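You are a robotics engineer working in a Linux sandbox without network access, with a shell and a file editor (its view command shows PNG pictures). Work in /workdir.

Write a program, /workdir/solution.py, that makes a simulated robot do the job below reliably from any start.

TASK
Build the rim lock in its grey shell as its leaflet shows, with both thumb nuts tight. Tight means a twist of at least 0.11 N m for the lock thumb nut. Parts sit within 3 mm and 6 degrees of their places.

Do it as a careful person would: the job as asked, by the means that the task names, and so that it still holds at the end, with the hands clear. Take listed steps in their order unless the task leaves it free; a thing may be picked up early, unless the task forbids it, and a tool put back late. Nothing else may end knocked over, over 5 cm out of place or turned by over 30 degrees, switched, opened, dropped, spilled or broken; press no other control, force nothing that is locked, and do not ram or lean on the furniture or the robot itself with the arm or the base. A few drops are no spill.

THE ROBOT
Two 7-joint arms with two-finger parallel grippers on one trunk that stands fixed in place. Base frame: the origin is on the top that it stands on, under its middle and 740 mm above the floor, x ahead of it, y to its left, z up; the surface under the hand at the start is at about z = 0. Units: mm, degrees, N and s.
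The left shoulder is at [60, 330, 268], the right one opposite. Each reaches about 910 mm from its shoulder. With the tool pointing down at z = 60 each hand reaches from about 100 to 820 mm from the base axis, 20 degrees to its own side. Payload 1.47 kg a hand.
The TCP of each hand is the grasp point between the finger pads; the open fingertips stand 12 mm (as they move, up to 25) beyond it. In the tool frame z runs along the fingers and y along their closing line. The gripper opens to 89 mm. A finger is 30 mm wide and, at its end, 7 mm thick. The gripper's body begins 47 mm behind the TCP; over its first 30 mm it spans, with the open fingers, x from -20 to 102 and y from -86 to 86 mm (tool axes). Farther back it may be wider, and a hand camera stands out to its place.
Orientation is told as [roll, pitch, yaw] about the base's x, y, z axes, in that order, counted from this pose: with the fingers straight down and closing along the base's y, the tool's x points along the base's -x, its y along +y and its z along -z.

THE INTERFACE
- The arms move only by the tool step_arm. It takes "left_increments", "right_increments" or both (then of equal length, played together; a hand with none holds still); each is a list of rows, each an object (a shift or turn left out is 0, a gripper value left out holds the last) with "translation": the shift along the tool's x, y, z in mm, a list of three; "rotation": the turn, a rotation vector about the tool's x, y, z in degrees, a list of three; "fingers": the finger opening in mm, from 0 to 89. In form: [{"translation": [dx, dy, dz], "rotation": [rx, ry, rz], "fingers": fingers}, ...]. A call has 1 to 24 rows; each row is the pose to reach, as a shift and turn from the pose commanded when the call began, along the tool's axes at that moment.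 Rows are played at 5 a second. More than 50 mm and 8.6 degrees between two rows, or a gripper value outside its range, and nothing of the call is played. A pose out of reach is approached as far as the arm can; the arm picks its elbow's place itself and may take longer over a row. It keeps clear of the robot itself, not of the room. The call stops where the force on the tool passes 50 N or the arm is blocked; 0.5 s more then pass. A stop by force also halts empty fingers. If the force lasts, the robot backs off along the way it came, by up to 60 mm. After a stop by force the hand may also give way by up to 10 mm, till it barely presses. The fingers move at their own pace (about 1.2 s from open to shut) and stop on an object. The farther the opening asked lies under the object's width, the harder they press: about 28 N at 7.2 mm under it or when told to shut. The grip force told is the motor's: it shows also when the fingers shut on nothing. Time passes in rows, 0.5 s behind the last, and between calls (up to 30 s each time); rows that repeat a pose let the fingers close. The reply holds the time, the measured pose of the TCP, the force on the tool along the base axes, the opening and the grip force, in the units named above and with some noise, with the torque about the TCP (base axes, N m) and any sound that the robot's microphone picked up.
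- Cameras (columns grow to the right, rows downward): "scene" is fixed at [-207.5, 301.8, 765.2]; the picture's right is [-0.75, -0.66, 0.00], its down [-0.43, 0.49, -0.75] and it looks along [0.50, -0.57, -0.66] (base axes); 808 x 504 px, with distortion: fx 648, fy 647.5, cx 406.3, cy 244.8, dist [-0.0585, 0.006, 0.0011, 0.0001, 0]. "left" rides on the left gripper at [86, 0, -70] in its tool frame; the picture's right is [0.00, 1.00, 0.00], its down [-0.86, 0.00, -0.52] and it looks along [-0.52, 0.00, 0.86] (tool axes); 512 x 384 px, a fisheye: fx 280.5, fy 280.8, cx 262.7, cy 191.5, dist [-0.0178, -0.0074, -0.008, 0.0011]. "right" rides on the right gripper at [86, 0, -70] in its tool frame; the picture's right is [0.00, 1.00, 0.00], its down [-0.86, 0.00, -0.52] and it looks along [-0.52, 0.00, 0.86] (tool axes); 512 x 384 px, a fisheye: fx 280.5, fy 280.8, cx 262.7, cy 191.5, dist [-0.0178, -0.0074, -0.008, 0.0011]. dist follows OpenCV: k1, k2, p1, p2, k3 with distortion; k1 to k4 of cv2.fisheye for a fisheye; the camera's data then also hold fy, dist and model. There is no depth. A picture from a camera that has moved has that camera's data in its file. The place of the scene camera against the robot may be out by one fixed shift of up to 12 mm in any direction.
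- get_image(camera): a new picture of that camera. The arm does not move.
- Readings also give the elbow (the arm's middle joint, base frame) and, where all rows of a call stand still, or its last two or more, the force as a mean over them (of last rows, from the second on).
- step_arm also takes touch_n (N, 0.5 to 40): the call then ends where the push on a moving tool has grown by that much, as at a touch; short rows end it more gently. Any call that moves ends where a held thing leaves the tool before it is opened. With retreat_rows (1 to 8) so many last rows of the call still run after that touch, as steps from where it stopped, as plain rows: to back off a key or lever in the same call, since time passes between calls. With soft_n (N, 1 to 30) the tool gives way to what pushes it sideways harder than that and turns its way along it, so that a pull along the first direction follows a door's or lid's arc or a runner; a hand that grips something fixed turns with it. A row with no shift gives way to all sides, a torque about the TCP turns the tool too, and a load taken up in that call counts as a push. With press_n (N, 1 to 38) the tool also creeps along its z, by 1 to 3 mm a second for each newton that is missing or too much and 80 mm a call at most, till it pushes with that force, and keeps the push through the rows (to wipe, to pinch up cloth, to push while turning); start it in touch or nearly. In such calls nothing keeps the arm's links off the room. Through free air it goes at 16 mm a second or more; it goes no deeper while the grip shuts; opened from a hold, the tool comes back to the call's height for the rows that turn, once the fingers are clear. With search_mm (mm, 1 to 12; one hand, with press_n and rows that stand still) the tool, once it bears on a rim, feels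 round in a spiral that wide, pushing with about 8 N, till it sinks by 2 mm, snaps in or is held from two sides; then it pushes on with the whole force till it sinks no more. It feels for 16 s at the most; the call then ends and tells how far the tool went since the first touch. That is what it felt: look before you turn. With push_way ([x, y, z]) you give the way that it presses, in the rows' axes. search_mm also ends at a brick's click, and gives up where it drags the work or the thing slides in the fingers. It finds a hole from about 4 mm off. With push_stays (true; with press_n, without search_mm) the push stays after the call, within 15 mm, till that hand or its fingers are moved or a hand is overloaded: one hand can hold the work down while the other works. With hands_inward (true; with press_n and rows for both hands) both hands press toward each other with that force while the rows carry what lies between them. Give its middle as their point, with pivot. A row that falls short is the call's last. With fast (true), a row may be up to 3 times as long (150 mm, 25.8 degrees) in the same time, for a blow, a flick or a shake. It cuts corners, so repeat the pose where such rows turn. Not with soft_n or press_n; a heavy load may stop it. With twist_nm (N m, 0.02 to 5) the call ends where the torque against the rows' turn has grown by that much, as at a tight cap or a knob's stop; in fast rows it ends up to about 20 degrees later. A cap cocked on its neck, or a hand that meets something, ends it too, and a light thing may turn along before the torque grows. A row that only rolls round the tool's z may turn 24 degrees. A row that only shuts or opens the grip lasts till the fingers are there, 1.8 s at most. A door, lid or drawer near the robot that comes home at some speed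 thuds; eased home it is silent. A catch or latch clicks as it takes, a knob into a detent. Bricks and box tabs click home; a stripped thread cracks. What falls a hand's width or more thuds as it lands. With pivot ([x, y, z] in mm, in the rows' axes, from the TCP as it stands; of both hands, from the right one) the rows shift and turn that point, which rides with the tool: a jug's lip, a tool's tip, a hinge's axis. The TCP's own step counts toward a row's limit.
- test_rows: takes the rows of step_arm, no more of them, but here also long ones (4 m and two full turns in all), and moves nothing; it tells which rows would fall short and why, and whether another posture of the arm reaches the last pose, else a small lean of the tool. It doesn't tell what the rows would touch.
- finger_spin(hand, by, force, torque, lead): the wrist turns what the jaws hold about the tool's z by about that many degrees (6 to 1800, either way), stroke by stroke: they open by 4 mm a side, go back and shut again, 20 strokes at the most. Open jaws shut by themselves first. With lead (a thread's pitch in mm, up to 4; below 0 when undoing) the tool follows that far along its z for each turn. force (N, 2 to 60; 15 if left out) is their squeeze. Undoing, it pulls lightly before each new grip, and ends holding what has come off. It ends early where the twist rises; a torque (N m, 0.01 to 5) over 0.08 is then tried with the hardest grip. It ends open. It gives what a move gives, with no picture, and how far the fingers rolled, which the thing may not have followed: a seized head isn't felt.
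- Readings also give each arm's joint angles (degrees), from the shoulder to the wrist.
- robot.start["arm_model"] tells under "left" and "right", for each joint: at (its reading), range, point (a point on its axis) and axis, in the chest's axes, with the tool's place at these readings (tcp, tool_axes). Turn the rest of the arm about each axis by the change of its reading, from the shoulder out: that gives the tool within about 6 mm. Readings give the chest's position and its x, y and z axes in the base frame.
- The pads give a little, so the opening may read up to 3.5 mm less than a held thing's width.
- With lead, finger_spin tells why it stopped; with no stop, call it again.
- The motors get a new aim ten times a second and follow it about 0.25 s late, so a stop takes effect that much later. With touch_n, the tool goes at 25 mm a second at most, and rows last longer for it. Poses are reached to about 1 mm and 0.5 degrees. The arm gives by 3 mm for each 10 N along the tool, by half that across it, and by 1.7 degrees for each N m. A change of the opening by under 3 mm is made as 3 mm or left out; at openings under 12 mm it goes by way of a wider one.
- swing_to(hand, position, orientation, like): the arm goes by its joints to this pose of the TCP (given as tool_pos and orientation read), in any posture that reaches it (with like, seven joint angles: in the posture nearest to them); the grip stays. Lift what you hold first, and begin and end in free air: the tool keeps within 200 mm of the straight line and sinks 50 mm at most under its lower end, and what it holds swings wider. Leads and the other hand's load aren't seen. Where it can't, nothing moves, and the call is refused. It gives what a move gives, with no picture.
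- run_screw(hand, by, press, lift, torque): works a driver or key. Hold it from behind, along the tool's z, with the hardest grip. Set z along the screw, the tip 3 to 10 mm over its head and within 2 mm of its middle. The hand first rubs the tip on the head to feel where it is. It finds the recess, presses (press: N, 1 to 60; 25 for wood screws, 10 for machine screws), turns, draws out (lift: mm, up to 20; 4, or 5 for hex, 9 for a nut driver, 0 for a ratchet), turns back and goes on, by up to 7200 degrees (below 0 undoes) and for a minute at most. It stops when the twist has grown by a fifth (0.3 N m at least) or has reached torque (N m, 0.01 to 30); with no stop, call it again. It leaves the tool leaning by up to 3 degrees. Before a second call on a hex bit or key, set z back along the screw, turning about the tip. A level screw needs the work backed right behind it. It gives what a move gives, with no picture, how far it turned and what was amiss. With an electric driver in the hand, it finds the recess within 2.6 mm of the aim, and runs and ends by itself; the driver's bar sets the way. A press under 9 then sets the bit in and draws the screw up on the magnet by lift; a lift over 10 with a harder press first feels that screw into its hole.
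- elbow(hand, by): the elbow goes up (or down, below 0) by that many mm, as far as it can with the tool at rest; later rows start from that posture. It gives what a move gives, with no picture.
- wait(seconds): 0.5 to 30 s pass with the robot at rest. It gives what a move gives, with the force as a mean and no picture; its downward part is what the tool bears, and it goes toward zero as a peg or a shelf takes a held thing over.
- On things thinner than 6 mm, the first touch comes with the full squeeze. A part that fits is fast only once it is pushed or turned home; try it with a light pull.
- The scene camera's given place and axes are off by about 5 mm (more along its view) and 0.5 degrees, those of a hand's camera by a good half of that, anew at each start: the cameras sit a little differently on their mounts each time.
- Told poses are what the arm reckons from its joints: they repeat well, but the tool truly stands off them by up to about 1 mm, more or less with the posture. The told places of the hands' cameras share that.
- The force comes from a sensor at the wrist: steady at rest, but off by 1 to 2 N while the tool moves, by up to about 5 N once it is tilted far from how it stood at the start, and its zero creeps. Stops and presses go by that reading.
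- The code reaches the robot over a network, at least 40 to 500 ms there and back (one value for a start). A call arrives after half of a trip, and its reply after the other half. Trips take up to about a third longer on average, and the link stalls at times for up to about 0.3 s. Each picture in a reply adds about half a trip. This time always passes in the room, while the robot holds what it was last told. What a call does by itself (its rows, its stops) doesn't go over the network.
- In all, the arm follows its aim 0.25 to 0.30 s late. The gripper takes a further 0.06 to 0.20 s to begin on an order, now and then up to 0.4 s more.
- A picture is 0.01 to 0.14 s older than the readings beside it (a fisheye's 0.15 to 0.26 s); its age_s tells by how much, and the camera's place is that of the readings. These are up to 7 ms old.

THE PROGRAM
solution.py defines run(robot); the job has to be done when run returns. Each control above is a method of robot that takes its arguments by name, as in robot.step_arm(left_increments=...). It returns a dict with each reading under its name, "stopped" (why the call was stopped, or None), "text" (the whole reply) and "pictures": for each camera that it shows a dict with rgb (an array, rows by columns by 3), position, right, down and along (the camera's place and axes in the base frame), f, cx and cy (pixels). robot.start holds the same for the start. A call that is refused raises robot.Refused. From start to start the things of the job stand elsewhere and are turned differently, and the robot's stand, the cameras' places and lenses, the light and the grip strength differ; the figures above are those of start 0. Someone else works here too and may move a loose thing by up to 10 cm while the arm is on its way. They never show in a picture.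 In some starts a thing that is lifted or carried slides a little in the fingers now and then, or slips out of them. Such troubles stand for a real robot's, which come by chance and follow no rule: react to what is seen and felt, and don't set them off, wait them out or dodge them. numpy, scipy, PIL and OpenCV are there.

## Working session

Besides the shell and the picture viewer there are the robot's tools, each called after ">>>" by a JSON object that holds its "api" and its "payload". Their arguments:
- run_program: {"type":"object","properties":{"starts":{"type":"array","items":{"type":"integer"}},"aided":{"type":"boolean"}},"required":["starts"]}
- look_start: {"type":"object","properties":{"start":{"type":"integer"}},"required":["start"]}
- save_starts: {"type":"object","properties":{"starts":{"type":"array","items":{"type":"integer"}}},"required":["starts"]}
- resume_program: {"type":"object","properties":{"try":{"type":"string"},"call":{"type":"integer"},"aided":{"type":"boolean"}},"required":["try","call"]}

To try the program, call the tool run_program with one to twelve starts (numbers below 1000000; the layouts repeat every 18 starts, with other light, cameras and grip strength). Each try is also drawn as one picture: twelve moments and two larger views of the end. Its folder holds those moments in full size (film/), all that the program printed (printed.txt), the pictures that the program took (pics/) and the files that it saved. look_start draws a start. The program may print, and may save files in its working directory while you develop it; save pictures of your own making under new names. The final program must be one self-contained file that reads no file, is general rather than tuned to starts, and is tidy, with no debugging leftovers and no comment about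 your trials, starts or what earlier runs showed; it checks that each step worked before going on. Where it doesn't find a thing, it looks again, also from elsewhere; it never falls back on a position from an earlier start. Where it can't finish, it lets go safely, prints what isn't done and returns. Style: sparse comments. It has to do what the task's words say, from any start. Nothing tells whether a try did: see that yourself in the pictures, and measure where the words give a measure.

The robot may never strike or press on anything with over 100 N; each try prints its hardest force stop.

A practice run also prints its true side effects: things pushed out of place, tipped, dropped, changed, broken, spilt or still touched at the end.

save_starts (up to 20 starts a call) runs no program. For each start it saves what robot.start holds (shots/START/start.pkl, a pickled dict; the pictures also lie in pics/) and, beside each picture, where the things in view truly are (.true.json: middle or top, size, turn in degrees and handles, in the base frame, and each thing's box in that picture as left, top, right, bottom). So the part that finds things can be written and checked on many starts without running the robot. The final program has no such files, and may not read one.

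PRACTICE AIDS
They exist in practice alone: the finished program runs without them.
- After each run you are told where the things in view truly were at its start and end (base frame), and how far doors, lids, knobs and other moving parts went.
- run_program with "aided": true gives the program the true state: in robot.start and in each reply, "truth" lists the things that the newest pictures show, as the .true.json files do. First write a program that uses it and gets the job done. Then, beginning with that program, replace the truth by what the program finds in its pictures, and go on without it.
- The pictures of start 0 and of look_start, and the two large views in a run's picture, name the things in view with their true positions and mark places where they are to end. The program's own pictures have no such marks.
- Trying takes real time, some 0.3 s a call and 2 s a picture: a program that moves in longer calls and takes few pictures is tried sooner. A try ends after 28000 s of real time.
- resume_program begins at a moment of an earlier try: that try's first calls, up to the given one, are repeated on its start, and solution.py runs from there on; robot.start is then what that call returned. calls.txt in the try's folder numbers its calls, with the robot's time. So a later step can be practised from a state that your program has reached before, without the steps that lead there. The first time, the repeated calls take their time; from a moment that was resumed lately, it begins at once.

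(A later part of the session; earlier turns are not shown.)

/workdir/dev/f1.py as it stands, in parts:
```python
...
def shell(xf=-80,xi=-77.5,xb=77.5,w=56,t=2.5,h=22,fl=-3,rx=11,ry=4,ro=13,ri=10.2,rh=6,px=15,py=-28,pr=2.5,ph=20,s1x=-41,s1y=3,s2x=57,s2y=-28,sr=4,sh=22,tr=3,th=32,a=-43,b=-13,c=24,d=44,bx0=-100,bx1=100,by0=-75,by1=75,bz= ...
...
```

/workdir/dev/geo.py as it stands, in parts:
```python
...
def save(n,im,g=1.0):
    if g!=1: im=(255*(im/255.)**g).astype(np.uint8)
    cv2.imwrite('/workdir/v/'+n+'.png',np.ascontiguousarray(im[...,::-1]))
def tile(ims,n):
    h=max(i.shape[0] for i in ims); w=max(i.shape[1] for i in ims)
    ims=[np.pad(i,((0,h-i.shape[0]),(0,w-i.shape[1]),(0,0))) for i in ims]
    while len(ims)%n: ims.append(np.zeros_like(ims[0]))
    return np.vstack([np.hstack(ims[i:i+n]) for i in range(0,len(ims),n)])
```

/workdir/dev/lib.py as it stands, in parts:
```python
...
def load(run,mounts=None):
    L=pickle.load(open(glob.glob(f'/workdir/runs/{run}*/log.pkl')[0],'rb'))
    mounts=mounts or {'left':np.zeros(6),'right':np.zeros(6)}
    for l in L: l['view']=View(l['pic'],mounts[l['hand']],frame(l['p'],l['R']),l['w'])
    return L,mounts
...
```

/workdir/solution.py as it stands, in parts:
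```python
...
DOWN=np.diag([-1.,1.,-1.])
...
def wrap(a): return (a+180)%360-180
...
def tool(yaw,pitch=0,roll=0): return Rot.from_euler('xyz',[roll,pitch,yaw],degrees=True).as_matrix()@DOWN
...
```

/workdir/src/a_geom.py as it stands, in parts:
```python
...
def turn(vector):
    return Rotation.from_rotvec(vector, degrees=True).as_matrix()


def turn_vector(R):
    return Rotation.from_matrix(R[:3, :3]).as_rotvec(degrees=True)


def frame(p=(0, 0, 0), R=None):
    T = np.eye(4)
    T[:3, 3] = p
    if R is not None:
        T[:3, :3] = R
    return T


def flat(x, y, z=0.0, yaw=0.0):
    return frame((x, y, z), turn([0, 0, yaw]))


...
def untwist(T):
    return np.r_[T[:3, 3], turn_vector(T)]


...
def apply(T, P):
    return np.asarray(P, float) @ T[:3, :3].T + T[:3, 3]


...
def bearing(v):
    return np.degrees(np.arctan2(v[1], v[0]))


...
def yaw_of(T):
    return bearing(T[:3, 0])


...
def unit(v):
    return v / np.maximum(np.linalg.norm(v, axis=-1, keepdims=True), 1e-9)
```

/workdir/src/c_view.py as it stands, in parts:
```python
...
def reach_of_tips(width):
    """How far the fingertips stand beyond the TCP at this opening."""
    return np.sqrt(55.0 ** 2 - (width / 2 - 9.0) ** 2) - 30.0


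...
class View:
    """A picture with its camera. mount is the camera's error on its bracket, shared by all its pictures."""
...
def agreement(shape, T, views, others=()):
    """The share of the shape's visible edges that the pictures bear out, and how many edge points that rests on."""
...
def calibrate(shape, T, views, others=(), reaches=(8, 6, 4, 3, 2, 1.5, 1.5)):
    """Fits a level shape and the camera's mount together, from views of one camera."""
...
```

View /workdir/v/a.png

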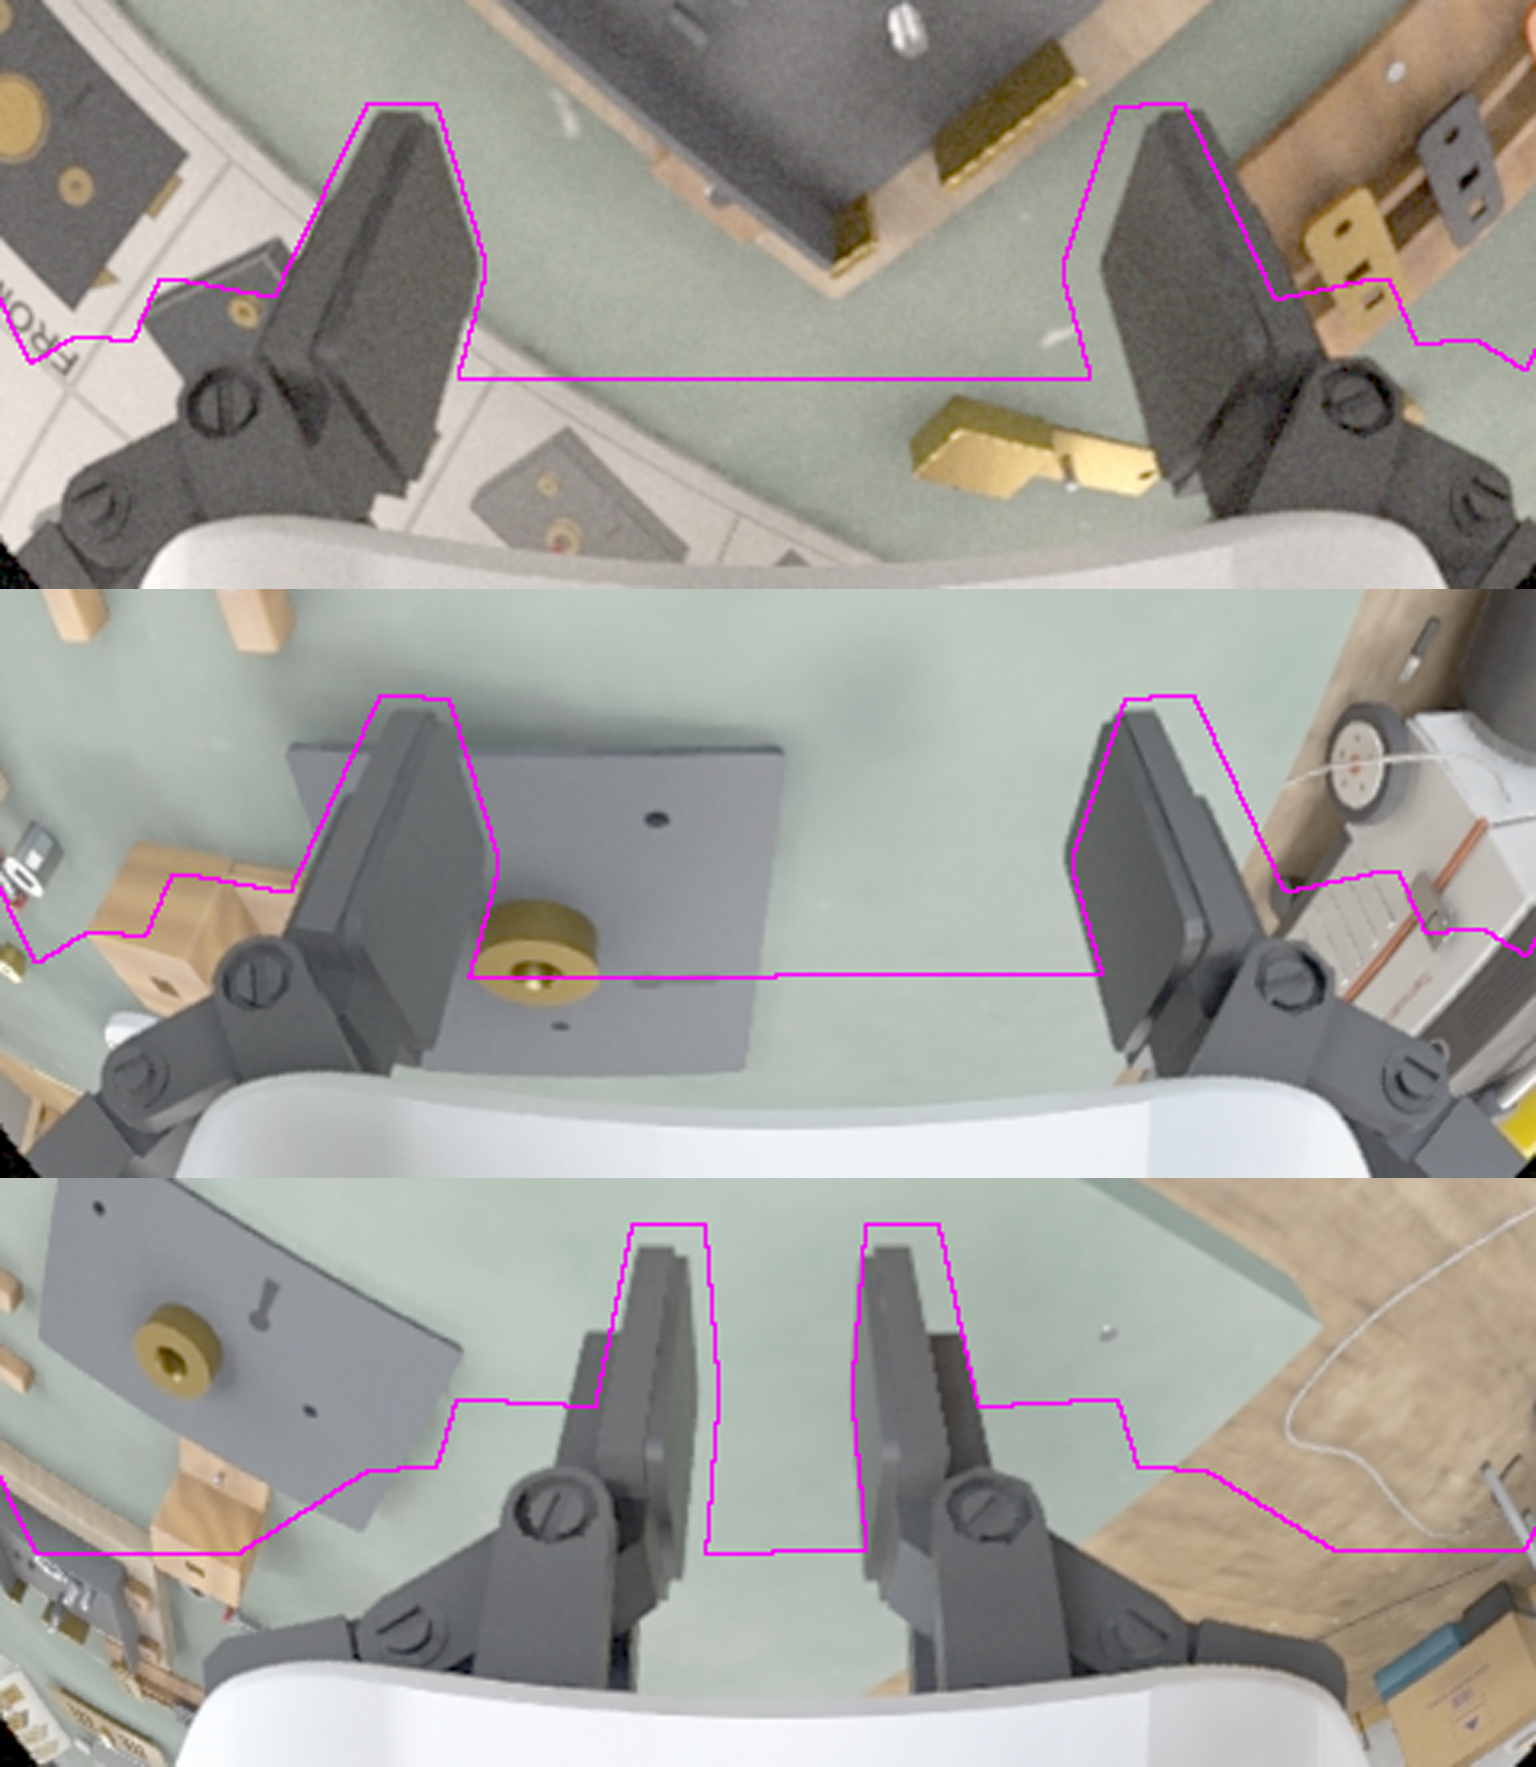

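```bash
cd /workdir; cat > src/e_arm.py <<'EOF'
# ---------------------------------------------------------------- the arms

def wrist_turn(base, T):
    """The tool's turn away from the wrist's middle, at which the camera is on the side away from the shoulder."""
    axis = np.cross(UP, -T[:3, 2])
    upright = turn(-unit(axis) * np.degrees(np.arccos(np.clip(-T[2, 2], -1, 1)))) @ T[:3, :3]
    return wrap(bearing(upright[:, 0]) - bearing(T[:3, 3] - 150 * T[:3, 2] - base))


class Link:
    """The connection to the robot, with its newest readings."""

    def __init__(self, robot):
        self.robot, self.readings = robot, robot.start

    def call(self, name, **arguments):
        self.readings = getattr(self.robot, name)(**arguments)
        return self.readings


class Arm:
    """One arm: its kinematics, its moves and its camera. aim is the pose last commanded."""

    def __init__(self, link, name):
        self.link, self.name = link, name
        start = link.robot.start
        model, chest = start["arm_model"][name], frame(start["chest position"], np.array(start["chest axes"]).T)
        self.zero, self.limits = np.array(model["at"]), np.array(model["range"])
        self.pivots, self.axes = apply(chest, model["point"]), unit(np.array(model["axis"]) @ chest[:3, :3].T)
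        self.home = chest @ frame(model["tcp"], Rotation.from_matrix(np.array(model["tool_axes"]).T).as_matrix())
        self.base = self.pivots[0] * (1, 1, 0)
        self.sense = np.sign(self.axes[0, 2])
        self.mount = np.zeros(6)
        self.aim = self.pose

    def read(self, key):
        return self.link.readings[f"{self.name}_{key}"]

    @property
    def pose(self):
        roll, pitch, yaw = self.read("orientation")
        return frame(self.read("tool_pos"), tool(yaw, pitch, roll))

    @property
    def width(self):
        return self.read("gripper_width")

    @property
    def joints(self):
        return np.array(self.read("joint angles"))

    @property
    def force(self):
        return np.array(self.link.readings.get(f"{self.name}_mean force", self.read("ft_force")))

    def forward(self, q):
        """The tool's pose at these joint angles, with the joints' places and axes."""
        T, pivots, axes = np.eye(4), [], []
        for R, pivot, axis in zip(turn(self.axes * (q - self.zero)[:, None]), self.pivots, self.axes):
            pivots.append(apply(T, pivot))
            axes.append(T[:3, :3] @ axis)
            T = T @ frame(pivot - R @ pivot, R)
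        return T @ self.home, np.array(pivots), np.array(axes)

    def posture(self, T):
        """Joint angles for this pose with the elbow up and every joint off its end, or None."""
        azimuth = bearing(T[:3, 3] - 150 * T[:3, 2] - self.base)
        q = np.array([azimuth * self.sense, 0, 0, 125, 0, 55, -wrist_turn(self.base, T) * self.sense])
        free = [0, 1, 3, 4, 5, 6]
        for _ in range(40):
            at, pivots, axes = self.forward(q)
            error = np.r_[T[:3, 3] - at[:3, 3], 4 * turn_vector(T[:3, :3] @ at[:3, :3].T)]
            if np.abs(error).max() < 0.2:
                low, high = (self.limits + [[10, -10], [8, -8], [0, 0], [42, -2.5], [95, -95], [108, -20], [22, -22]]).T
                return q if np.all((low < q) & (q < high)) else None
            J = np.vstack([np.radians(np.cross(axes, at[:3, 3] - pivots)).T, 4 * axes.T])[:, free]
            step = np.linalg.solve(J.T @ J + 0.02 * np.eye(6), J.T @ error)
            q[free] += step * min(1, 25 / np.abs(step).max())
        return None

    def rows(self, poses, fingers=None):
        rows = []
        for T in poses:
            step = untwist(inv(self.aim) @ T)
            rows.append({"translation": step[:3].tolist(), "rotation": step[3:].tolist()})
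            if fingers is not None:
                rows[-1]["fingers"] = float(np.clip(fingers, 0, 89))
        return rows

    def play(self, poses, fingers=None, **options):
        """Moves through the poses. Returns why it was stopped, if it was."""
        for k in range(0, len(poses), 24):
            part = poses[k:k + 24]
            reply = self.link.call("step_arm", **{f"{self.name}_increments": self.rows(part, fingers)}, **options)
            distance, angle = gap(self.pose, part[-1])
            if reply["stopped"] or distance > 12 or angle > 3 or "press_n" in options:
                self.aim = self.pose
                return reply["stopped"] or ("fell short" if "press_n" not in options else None)
            self.aim = part[-1]
        return None

    def path(self, T, step):
        shift, spin = T[:3, 3] - self.aim[:3, 3], turn_vector(inv(self.aim) @ T)
        n = int(np.ceil(max(np.linalg.norm(shift) / step, np.linalg.norm(spin) / 7, 1e-3)))
        return [frame(self.aim[:3, 3] + shift * k / n, self.aim[:3, :3] @ turn(spin * k / n)) for k in range(1, n + 1)]

    def line(self, T, fingers=None, step=25, rest=1, **options):
        return self.play(self.path(T, step) + [T] * rest, fingers, **options)

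    def grip(self, width, rows=2):
        self.play([self.aim] * rows, width)

    def swing(self, T, q):
        angles = Rotation.from_matrix(T[:3, :3] @ DOWN).as_euler("xyz", degrees=True)
        reply = self.link.call("swing_to", hand=self.name, position=T[:3, 3].tolist(), orientation=angles.tolist(), like=q.tolist())
        self.aim = self.pose if reply["stopped"] or gap(self.pose, T)[0] > 4 else T
        return reply["stopped"]

    def look(self):
        picture = self.link.robot.get_image(camera=self.name)["pictures"][self.name]
        return View(picture, self.mount, self.pose, self.width)


CAMERA = np.array([86.0, 0.0, -70.0])


def viewing(point, R, distance, slant=31.0):
    """The tool pose, turned as R, whose camera has the point at this distance, slant degrees off the tool's z."""
    ray = np.array([-np.sin(np.radians(slant)), 0, np.cos(np.radians(slant))])
    return frame(point - R @ (CAMERA + ray * distance), R)


EOF
cat > dev/hooks.py <<'EOF'
import pickle, time
LOG=[]; TAG=['']
np.set_printoptions(precision=2,suppress=True,linewidth=160)
_look=Arm.look
def _logged(self,tag=None):
    r=self.link.robot.get_image(camera=self.name); pic=r['pictures'][self.name]; T=self.pose
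    LOG.append(dict(tag=tag or TAG[0],hand=self.name,pic=pic,p=T[:3,3],R=T[:3,:3],w=self.width,q=self.joints,truth=r.get('truth'),mount=self.mount.copy()))
    return View(pic,self.mount,T,self.width)
Arm.look=_logged
def dump(): pickle.dump(LOG,open('log.pkl','wb'))
def err(a): return untwist(inv(a.aim)@a.pose)
def extra(r): return {k:v for k,v in r.items() if k not in ('text','truth','pictures','chest position','chest axes') and not k.startswith(('left_','right_'))}
EOF
cat > dev/x1.py <<'EOF'
def run(robot):
    link=Link(robot); A=Arm(link,'right'); L=Arm(link,'left')
    def sw(a,T,tag=None):
        q=a.posture(T)
        if q is None: print('no posture',T[:3,3]); return
        t=link.readings['time_s']; t0=time.time()
        try: s=a.swing(T,q)
        except robot.Refused as e: print('refused',e); return
        print(tag,round(link.readings['time_s']-t,1),round(time.time()-t0,1),s,T[:3,3],err(a),a.joints-q)
        if tag: a.look(tag)
    sw(L,frame((380,300,330),tool(150)))
    sw(A,frame((380,-330,250),tool(180))); print(extra(link.readings))
    c=np.array([350,-250,30.])
    for yaw,pitch,roll in ((90,0,0),(90,25,0),(130,-10,0),(180,0,0),(180,25,0),(180,-15,0),(180,5,20),(180,5,-20),(230,10,0),(270,0,0),(270,25,0),(270,-15,0)):
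        sw(A,viewing(c,tool(yaw,pitch,roll),185,25),'shell')
    sw(A,frame((380,-500,200),tool(150)))
    sw(A,frame((200,-720,60),tool(110)))
    for w in (89,60,47,34,24,10,0):
        A.line(frame((200,-720,45),tool(110)),w,rest=5); A.look('mask'); f0=A.force
        s=A.line(frame((200,-720,5),tool(110)),step=2,touch_n=3)
        print(w,A.width,'touch',A.pose[:3,3],reach_of_tips(w),A.force-f0,s,link.readings['time_s'])
        link.call('wait',seconds=0.5); print('   ',A.pose[:3,3],A.force-f0)
    print(link.readings['text'])
    A.line(frame((200,-720,150),tool(110)))
    sw(A,frame((300,-60,200),tool(180)))
    sw(A,frame((300,-60,120),tool(180)))
    for w in (24,):
        A.grip(w,5)
        for ya in (180,135,270):
            sw(A,frame((300,-60,120),tool(ya)))
            sw(L,frame((300,110,200),tool(270,-30)))
            sw(L,viewing(np.array([300,-60,120.]),tool(270,-40),190,42),'grip'); LOG[-1]['other']=(A.pose,A.width)
            sw(L,frame((300,110,200),tool(270,-30)))
    dump()
EOF
cat src/*.py dev/hooks.py dev/x1.py > solution.py
```

```text
(no output)
```

>>> {"api": "run_program", "payload": {"starts": [2], "aided": true}}

```text
start 2: the program ran to its end; ended at 113 s after 72 calls; force stops 0; side effects: none; picture: runs/008_start2/film.png
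truly, at the start (base frame, mm): dead bolt middle [463.0, -216.0, 9.0], turned 107.0 degrees; brass lock lever middle [322.0, -33.0, 18.0], turned -88.0 degrees; black lock lever middle [266.0, -28.0, 18.0], turned -90.0 degrees; copper lock lever middle [215.0, -30.0, 18.0], turned -90.0 degrees; latch bolt middle [211.0, 122.0, 9.0], turned 147.0 degrees; lock follower middle [252.0, -354.0, 10.0], turned -141.0 degrees; latch spring middle [218.0, -297.0, 5.0], turned 170.0 degrees; lock cover middle [247.0, -556.0, 16.0], turned -5.0 degrees; door knob middle [460.0, -396.0, 38.0], turned 126.0 degrees; lock thumb nut middle [397.0, -615.0, 7.0], turned -155.0 degrees; lock thumb nut middle [138.0, -232.0, 7.0], turned 47.0 degrees; rim lock leaflet middle [626.0, -241.0, 133.0], turned -90.0 degrees
truly, at the end (base frame, mm): dead bolt middle [463.0, -216.0, 9.0], turned 107.0 degrees; brass lock lever middle [322.0, -33.0, 18.0], turned -88.0 degrees; black lock lever middle [266.0, -28.0, 18.0], turned -90.0 degrees; copper lock lever middle [215.0, -30.0, 18.0], turned -90.0 degrees; latch bolt middle [211.0, 122.0, 9.0], turned 147.0 degrees; lock follower middle [252.0, -354.0, 10.0], turned -141.0 degrees; latch spring middle [218.0, -297.0, 5.0], turned 170.0 degrees; lock cover middle [247.0, -556.0, 16.0], turned -5.0 degrees; door knob middle [460.0, -396.0, 38.0], turned 126.0 degrees; lock thumb nut middle [397.0, -615.0, 7.0], turned -155.0 degrees; lock thumb nut middle [138.0, -232.0, 7.0], turned 47.0 degrees; rim lock leaflet middle [626.0, -241.0, 133.0], turned -90.0 degrees
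 hand): the force on the tool changed by as much as was asked; the commanded pose now lies on the row's line, as far along as the tool got 82.8
    [ 199.2 -720.1   24.1] [0.05 0.2  0.46]
time_s: 84.0
left_tool_pos: [380.2, 300.0, 329.6]
left_orientation: [0.1, 0.0, 149.9]
left_ft_force: [-0.1, 0.3, 0.1]
left_mean force: [0.0, 0.3, 0.13]
left_ft_torque: [-0.04, -0.01, 0.0]
left_gripper_width: 88.8
left_gripper_force: 0.1
left_joint angles: [4.7, -30.7, 0.4, 128.6, 0.3, 82.2, -25.1]
left_elbow: [-43.9, 337.8, 547.3]
right_tool_pos: [199.2, -720.1, 24.1]
right_orientation: [0.0, 0.1, 109.8]
right_ft_force: [-0.2, 0.0, 0.5]
right_mean force: [-0.09, 0.08, 0.63]
right_ft_torque: [0.01, -0.02, 0.0]
right_gripper_width: 0.0
right_gripper_force: 22.1
right_joint angles: [-65.7, 12.7, -4.4, 140.8, 2.1, 26.5, -1.7]
right_elbow: [103.9, -436.9, 542.0]
chest position: [0.0, 0.0, 268.0]
chest axes: [[1.0, 0.0, 0.0], [0.0, 1.0, 0.0], [0.0, 0.0, 1.0]]
None 3.3 2.2 None [300. -60. 200.] [-0.4 -0.2 -0.1  0.1 -0.1 -0.1] [-1.96 -0.07  1.8  -0.03  0.9   0.1  -0.75]
None 1.2 1.1 None [300. -60. 120.] [ 0.4  0.5  0.3 -0.  -0.2 -0. ] [-2.66  0.05  2.5  -0.1   1.    0.15 -0.95]
None 0.9 0.6 None [300. -60. 120.] [ 0.4  0.5  0.2  0.1 -0.2  0. ] [-2.66 -0.05  2.5  -0.    1.    0.05 -0.95]
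None 3.3 1.9 None [300. 110. 200.] [ 0.05  0.    0.09 -0.1   0.2   0.17] [-1.58 -0.04  1.7  -0.1   0.91  0.55 -0.7 ]
grip 1.6 1.2 None [300.    17.28 148.1 ] [0.07 0.1  0.2  0.26 0.2  0.08] [-1.43  0.1   1.2  -0.19 -0.37  0.64  0.22]
None 1.9 1.0 None [300. 110. 200.] [-0.16  0.   -0.48 -0.05 -0.1   0.26] [-1.58 -0.14  1.3  -0.    1.11  0.65 -1.1 ]
None 1.8 1.0 None [300. -60. 120.] [ 0.07  0.07  0.4   0.1  -0.1   0.  ] [-2.96 -0.05  3.    0.09  1.   -0.15 -0.75]
None 1.1 0.9 None [300. 110. 200.] [-0.37  0.   -0.25  0.05 -0.1   0.26] [-1.58 -0.04  1.4  -0.1   1.11  0.65 -1.1 ]
grip 1.6 1.0 None [300.    17.28 148.1 ] [ 0.38  0.3   0.73 -0.04  0.1   0.08] [-1.23  0.2   1.3  -0.19  0.23  0.24 -0.18]
None 1.9 1.0 None [300. 110. 200.] [ 0.32 -0.1   0.16 -0.05 -0.2   0.09] [-1.58 -0.04  1.4  -0.    1.31  0.55 -1.2 ]
None 3.5 2.1 None [300. -60. 120.] [-0.3  0.4  0.6  0.1 -0.1 -0.1] [ 2.83  0.14 -2.9  -0.1  -0.8   0.15  0.44]
None 1.0 0.9 None [300. 110. 200.] [ 0.06  0.2   0.31  0.05 -0.1   0.09] [-1.58  0.06  1.4  -0.1   1.31  0.55 -1.2 ]
refused it found no way there; nothing moved
None 1.1 0.5 None [300. 110. 200.] [ 0.06  0.1   0.31  0.05 -0.1   0.09] [-1.58  0.06  1.4  -0.1   1.31  0.55 -1.2 ]
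```

```bash
cd /workdir; head -22 $(ls -d runs/* | tail -1)/printed.txt | cut -c1-220
```

```text
None 2.9 1.8 None [380. 300. 330.] [-0.01 -0.22  0.   -0.1  -0.    0.  ] [-0.66 -0.    0.4   0.04  0.3   0.06 -0.36]
None 3.6 2.3 None [ 380. -330.  250.] [-0.3  0.4  0.3  0.1 -0.  -0. ] [-0.99 -0.11  0.7   0.12  0.5  -0.02 -0.59]
{'stopped': None, 'time_s': 6.5}
shell 3.1 2.2 None [ 350.   -242.18  127.67] [ 0.32  0.4   0.17  0.   -0.1   0.1 ] [ 0.16 -0.1  -0.3   0.12  0.   -0.02 -0.03]
shell 1.8 1.0 None [ 350.   -201.64  115.21] [-0.35 -0.1   0.18 -0.06  0.2  -0.09] [-1.82  0.22  1.9  -0.17  0.26  0.04 -0.17]
shell 3.0 1.8 None [ 355.95 -257.1   127.54] [ 0.13 -0.19 -0.19 -0.17  0.2   0.2 ] [ 0.08  0.02  0.   -0.04 -0.3   0.06  0.49]
shell 1.9 1.0 None [ 342.18 -250.    127.67] [ 0.02 -0.5  -0.03  0.    0.1  -0.2 ] [ 0.38 -0.09 -0.3   0.11 -0.3  -0.13  0.09]
no posture [ 301.64 -250.    115.21]
shell 1.5 0.9 None [ 367.73 -250.    126.36] [ 0.33  0.2   0.18 -0.    0.2  -0.  ] [ 3.5  -0.12 -3.5   0.23 -0.58 -0.32  0.52]
shell 2.1 1.0 None [ 334.22 -216.6   120.75] [ 0.5  -0.24 -0.21  0.11 -0.06 -0.13] [-0.26  0.02  0.2  -0.03  0.17 -0.02 -0.35]
shell 2.6 1.5 None [ 334.22 -283.4   120.75] [-0.05  0.15  0.42  0.1  -0.09  0.03] [ 0.49  0.12 -0.6  -0.06 -0.38 -0.02  0.22]
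shell 1.8 1.0 None [ 334.15 -268.89  124.83] [ 0.56  0.02 -0.18  0.12 -0.1  -0.1 ] [ 0.37  0.2  -0.4  -0.23 -0.33  0.15  0.13]
shell 1.7 0.8 None [ 350.   -257.82  127.67] [-0.08  0.6  -0.53  0.1   0.2  -0.2 ] [ 0.22  0.07 -0.4  -0.11  0.1   0.13 -0.37]
shell 2.1 1.0 None [ 350.   -298.36  115.21] [-0.14 -0.3  -0.27 -0.04  0.    0.09] [ 1.31 -0.06 -1.4   0.16 -0.58 -0.19  0.53]
shell 2.6 1.3 None [ 350.   -232.27  126.36] [ 0.08  0.2  -0.37 -0.05  0.1  -0.19] [-0.87 -0.06  0.8  -0.01  0.43 -0.14 -0.55]
None 3.1 1.6 None [ 380. -500.  200.] [ 0.17 -0.91 -0.2   0.1   0.2  -0.1 ] [ 1.18 -0.21 -1.    0.17 -0.3  -0.27  0.29]
None 1.8 1.0 None [ 200. -720.   60.] [-0.58 -0.74  0.4   0.   -0.2  -0.  ] [ 1.66  0.05 -1.5  -0.11  0.3   0.25 -0.14]
89 88.8 touch [ 200.  -719.8   11.8] 12.008927622589937 [ 0.31 -0.07  0.35] stopped in row 18 (right hand): the force on the tool changed by as much as was asked; the commanded pose now lies on the row's line, as far alo
    [ 200.  -719.7   11.8] [0.24 0.02 0.31]
60 60.0 touch [ 200.3 -720.3   21. ] 20.833060108555337 [ 0.29 -0.15  0.68] stopped in row 14 (right hand): the force on the tool changed by as much as was asked; the commanded pose now lies on the row's line, as far alo
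    [ 200.2 -720.3   21. ] [ 0.17 -0.21  0.47]
47 46.8 touch [ 199.8 -720.    22.8] 23.054217551482182 [ 0.04 -0.48  0.39] stopped in row 13 (right hand): the force on the tool changed by as much as was asked; the commanded pose now lies on the row's line, as far alo
```

```bash
cd /workdir
grep touch runs/008*/printed.txt | cut -c1-90; cd dev; cat > f4.py <<'EOF'
from lib import *
from f1 import shell
prm=dict(xf=-78,xi=-75,xb=78,w=56,t=3,h=22,rx=12,ry=4,ro=12.7,ri=10,rh=7,px=16,py=-28,pr=2.3,s1x=-40,s2x=58,sr=4.4,tr=2.9,c=23.2,d=42.8,g0=-22,g1=-12,gy=33,gw=4.6,gt=2.8,gh=8,c0=45,cw=5.7)
L,m=load('008'); V=[l['view'] for l in L if l['tag']=='shell']
for z in (11,15,19):
    m['right'][:]=0
    for v in V: v.slack[:]=0
    T=calibrate(shell(**prm),flat(350,-249,z,-90),V); T=calibrate(shell(**prm),T,V,reaches=(2,1.5,1.5));print(T[:3,3],yaw_of(T),m['right'],agreement(shell(**prm),T,V))
print(np.array([v.slack for v in V]))
out=[cv2.resize(l['pic']['rgb'][::-1,::-1][30:250,130:370],None,fx=3.6,fy=3.6,interpolation=cv2.INTER_CUBIC) for l in L if l['tag']=='grip']
save('a',tile(out,2),0.6)
EOF
python3 f4.py
```

```text
89 88.8 touch [ 200.  -719.8   11.8] 12.008927622589937 [ 0.31 -0.07  0.35] stopped in row
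60 60.0 touch [ 200.3 -720.3   21. ] 20.833060108555337 [ 0.29 -0.15  0.68] stopped in row
47 46.8 touch [ 199.8 -720.    22.8] 23.054217551482182 [ 0.04 -0.48  0.39] stopped in row
34 33.9 touch [ 199.6 -720.6   24.4] 24.415071441651165 [ 0.04 -0.15  0.87] stopped in row
24 24.0 touch [ 200.9 -719.3   24.8] 24.918120870983927 [ 0.17 -0.08  0.28] stopped in row
10 9.9 touch [ 200.  -720.2   25. ] 24.85435260760991 [-0.17  0.08  0.57] stopped in row 1
0 0.0 touch [ 199.2 -720.1   24. ] 24.258639865002145 [0.14 0.22 0.73] stopped in row 12 (
[ 349.65 -249.01   20.3 ] -89.75518190749249 [ 0.6  -0.63 -8.79 -0.3  -0.01 -0.15] (np.float64(0.7873071289824545), 9117)
[ 349.65 -249.01   20.3 ] -89.75423819070186 [ 0.6  -0.63 -8.79 -0.3  -0.01 -0.15] (np.float64(0.7871437068088996), 9117)
[ 349.65 -249.01   20.3 ] -89.75462116521659 [ 0.6  -0.63 -8.79 -0.3  -0.01 -0.15] (np.float64(0.7871527918788391), 9117)
[[ 0.01  0.04 -0.05 -0.01 -0.01  0.02]
 [ 0.25  0.03  0.05 -0.    0.01  0.01]
 [-0.15  0.08  0.03 -0.01 -0.01 -0.01]
 [-0.2   0.12 -0.06 -0.01 -0.01 -0.05]
 [ 0.03 -0.17  0.6   0.03 -0.01  0.01]
 [-0.11 -0.29 -0.1   0.02 -0.02  0.01]
 [ 0.02 -0.24 -0.27  0.01 -0.    0.01]
 [ 0.3   0.16  0.19 -0.01  0.03  0.02]
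 [-0.04  0.13 -0.1  -0.03  0.02 -0.03]
 [-0.01  0.12 -0.15 -0.    0.    0.02]
 [-0.1   0.02 -0.19  0.    0.   -0.  ]]
```

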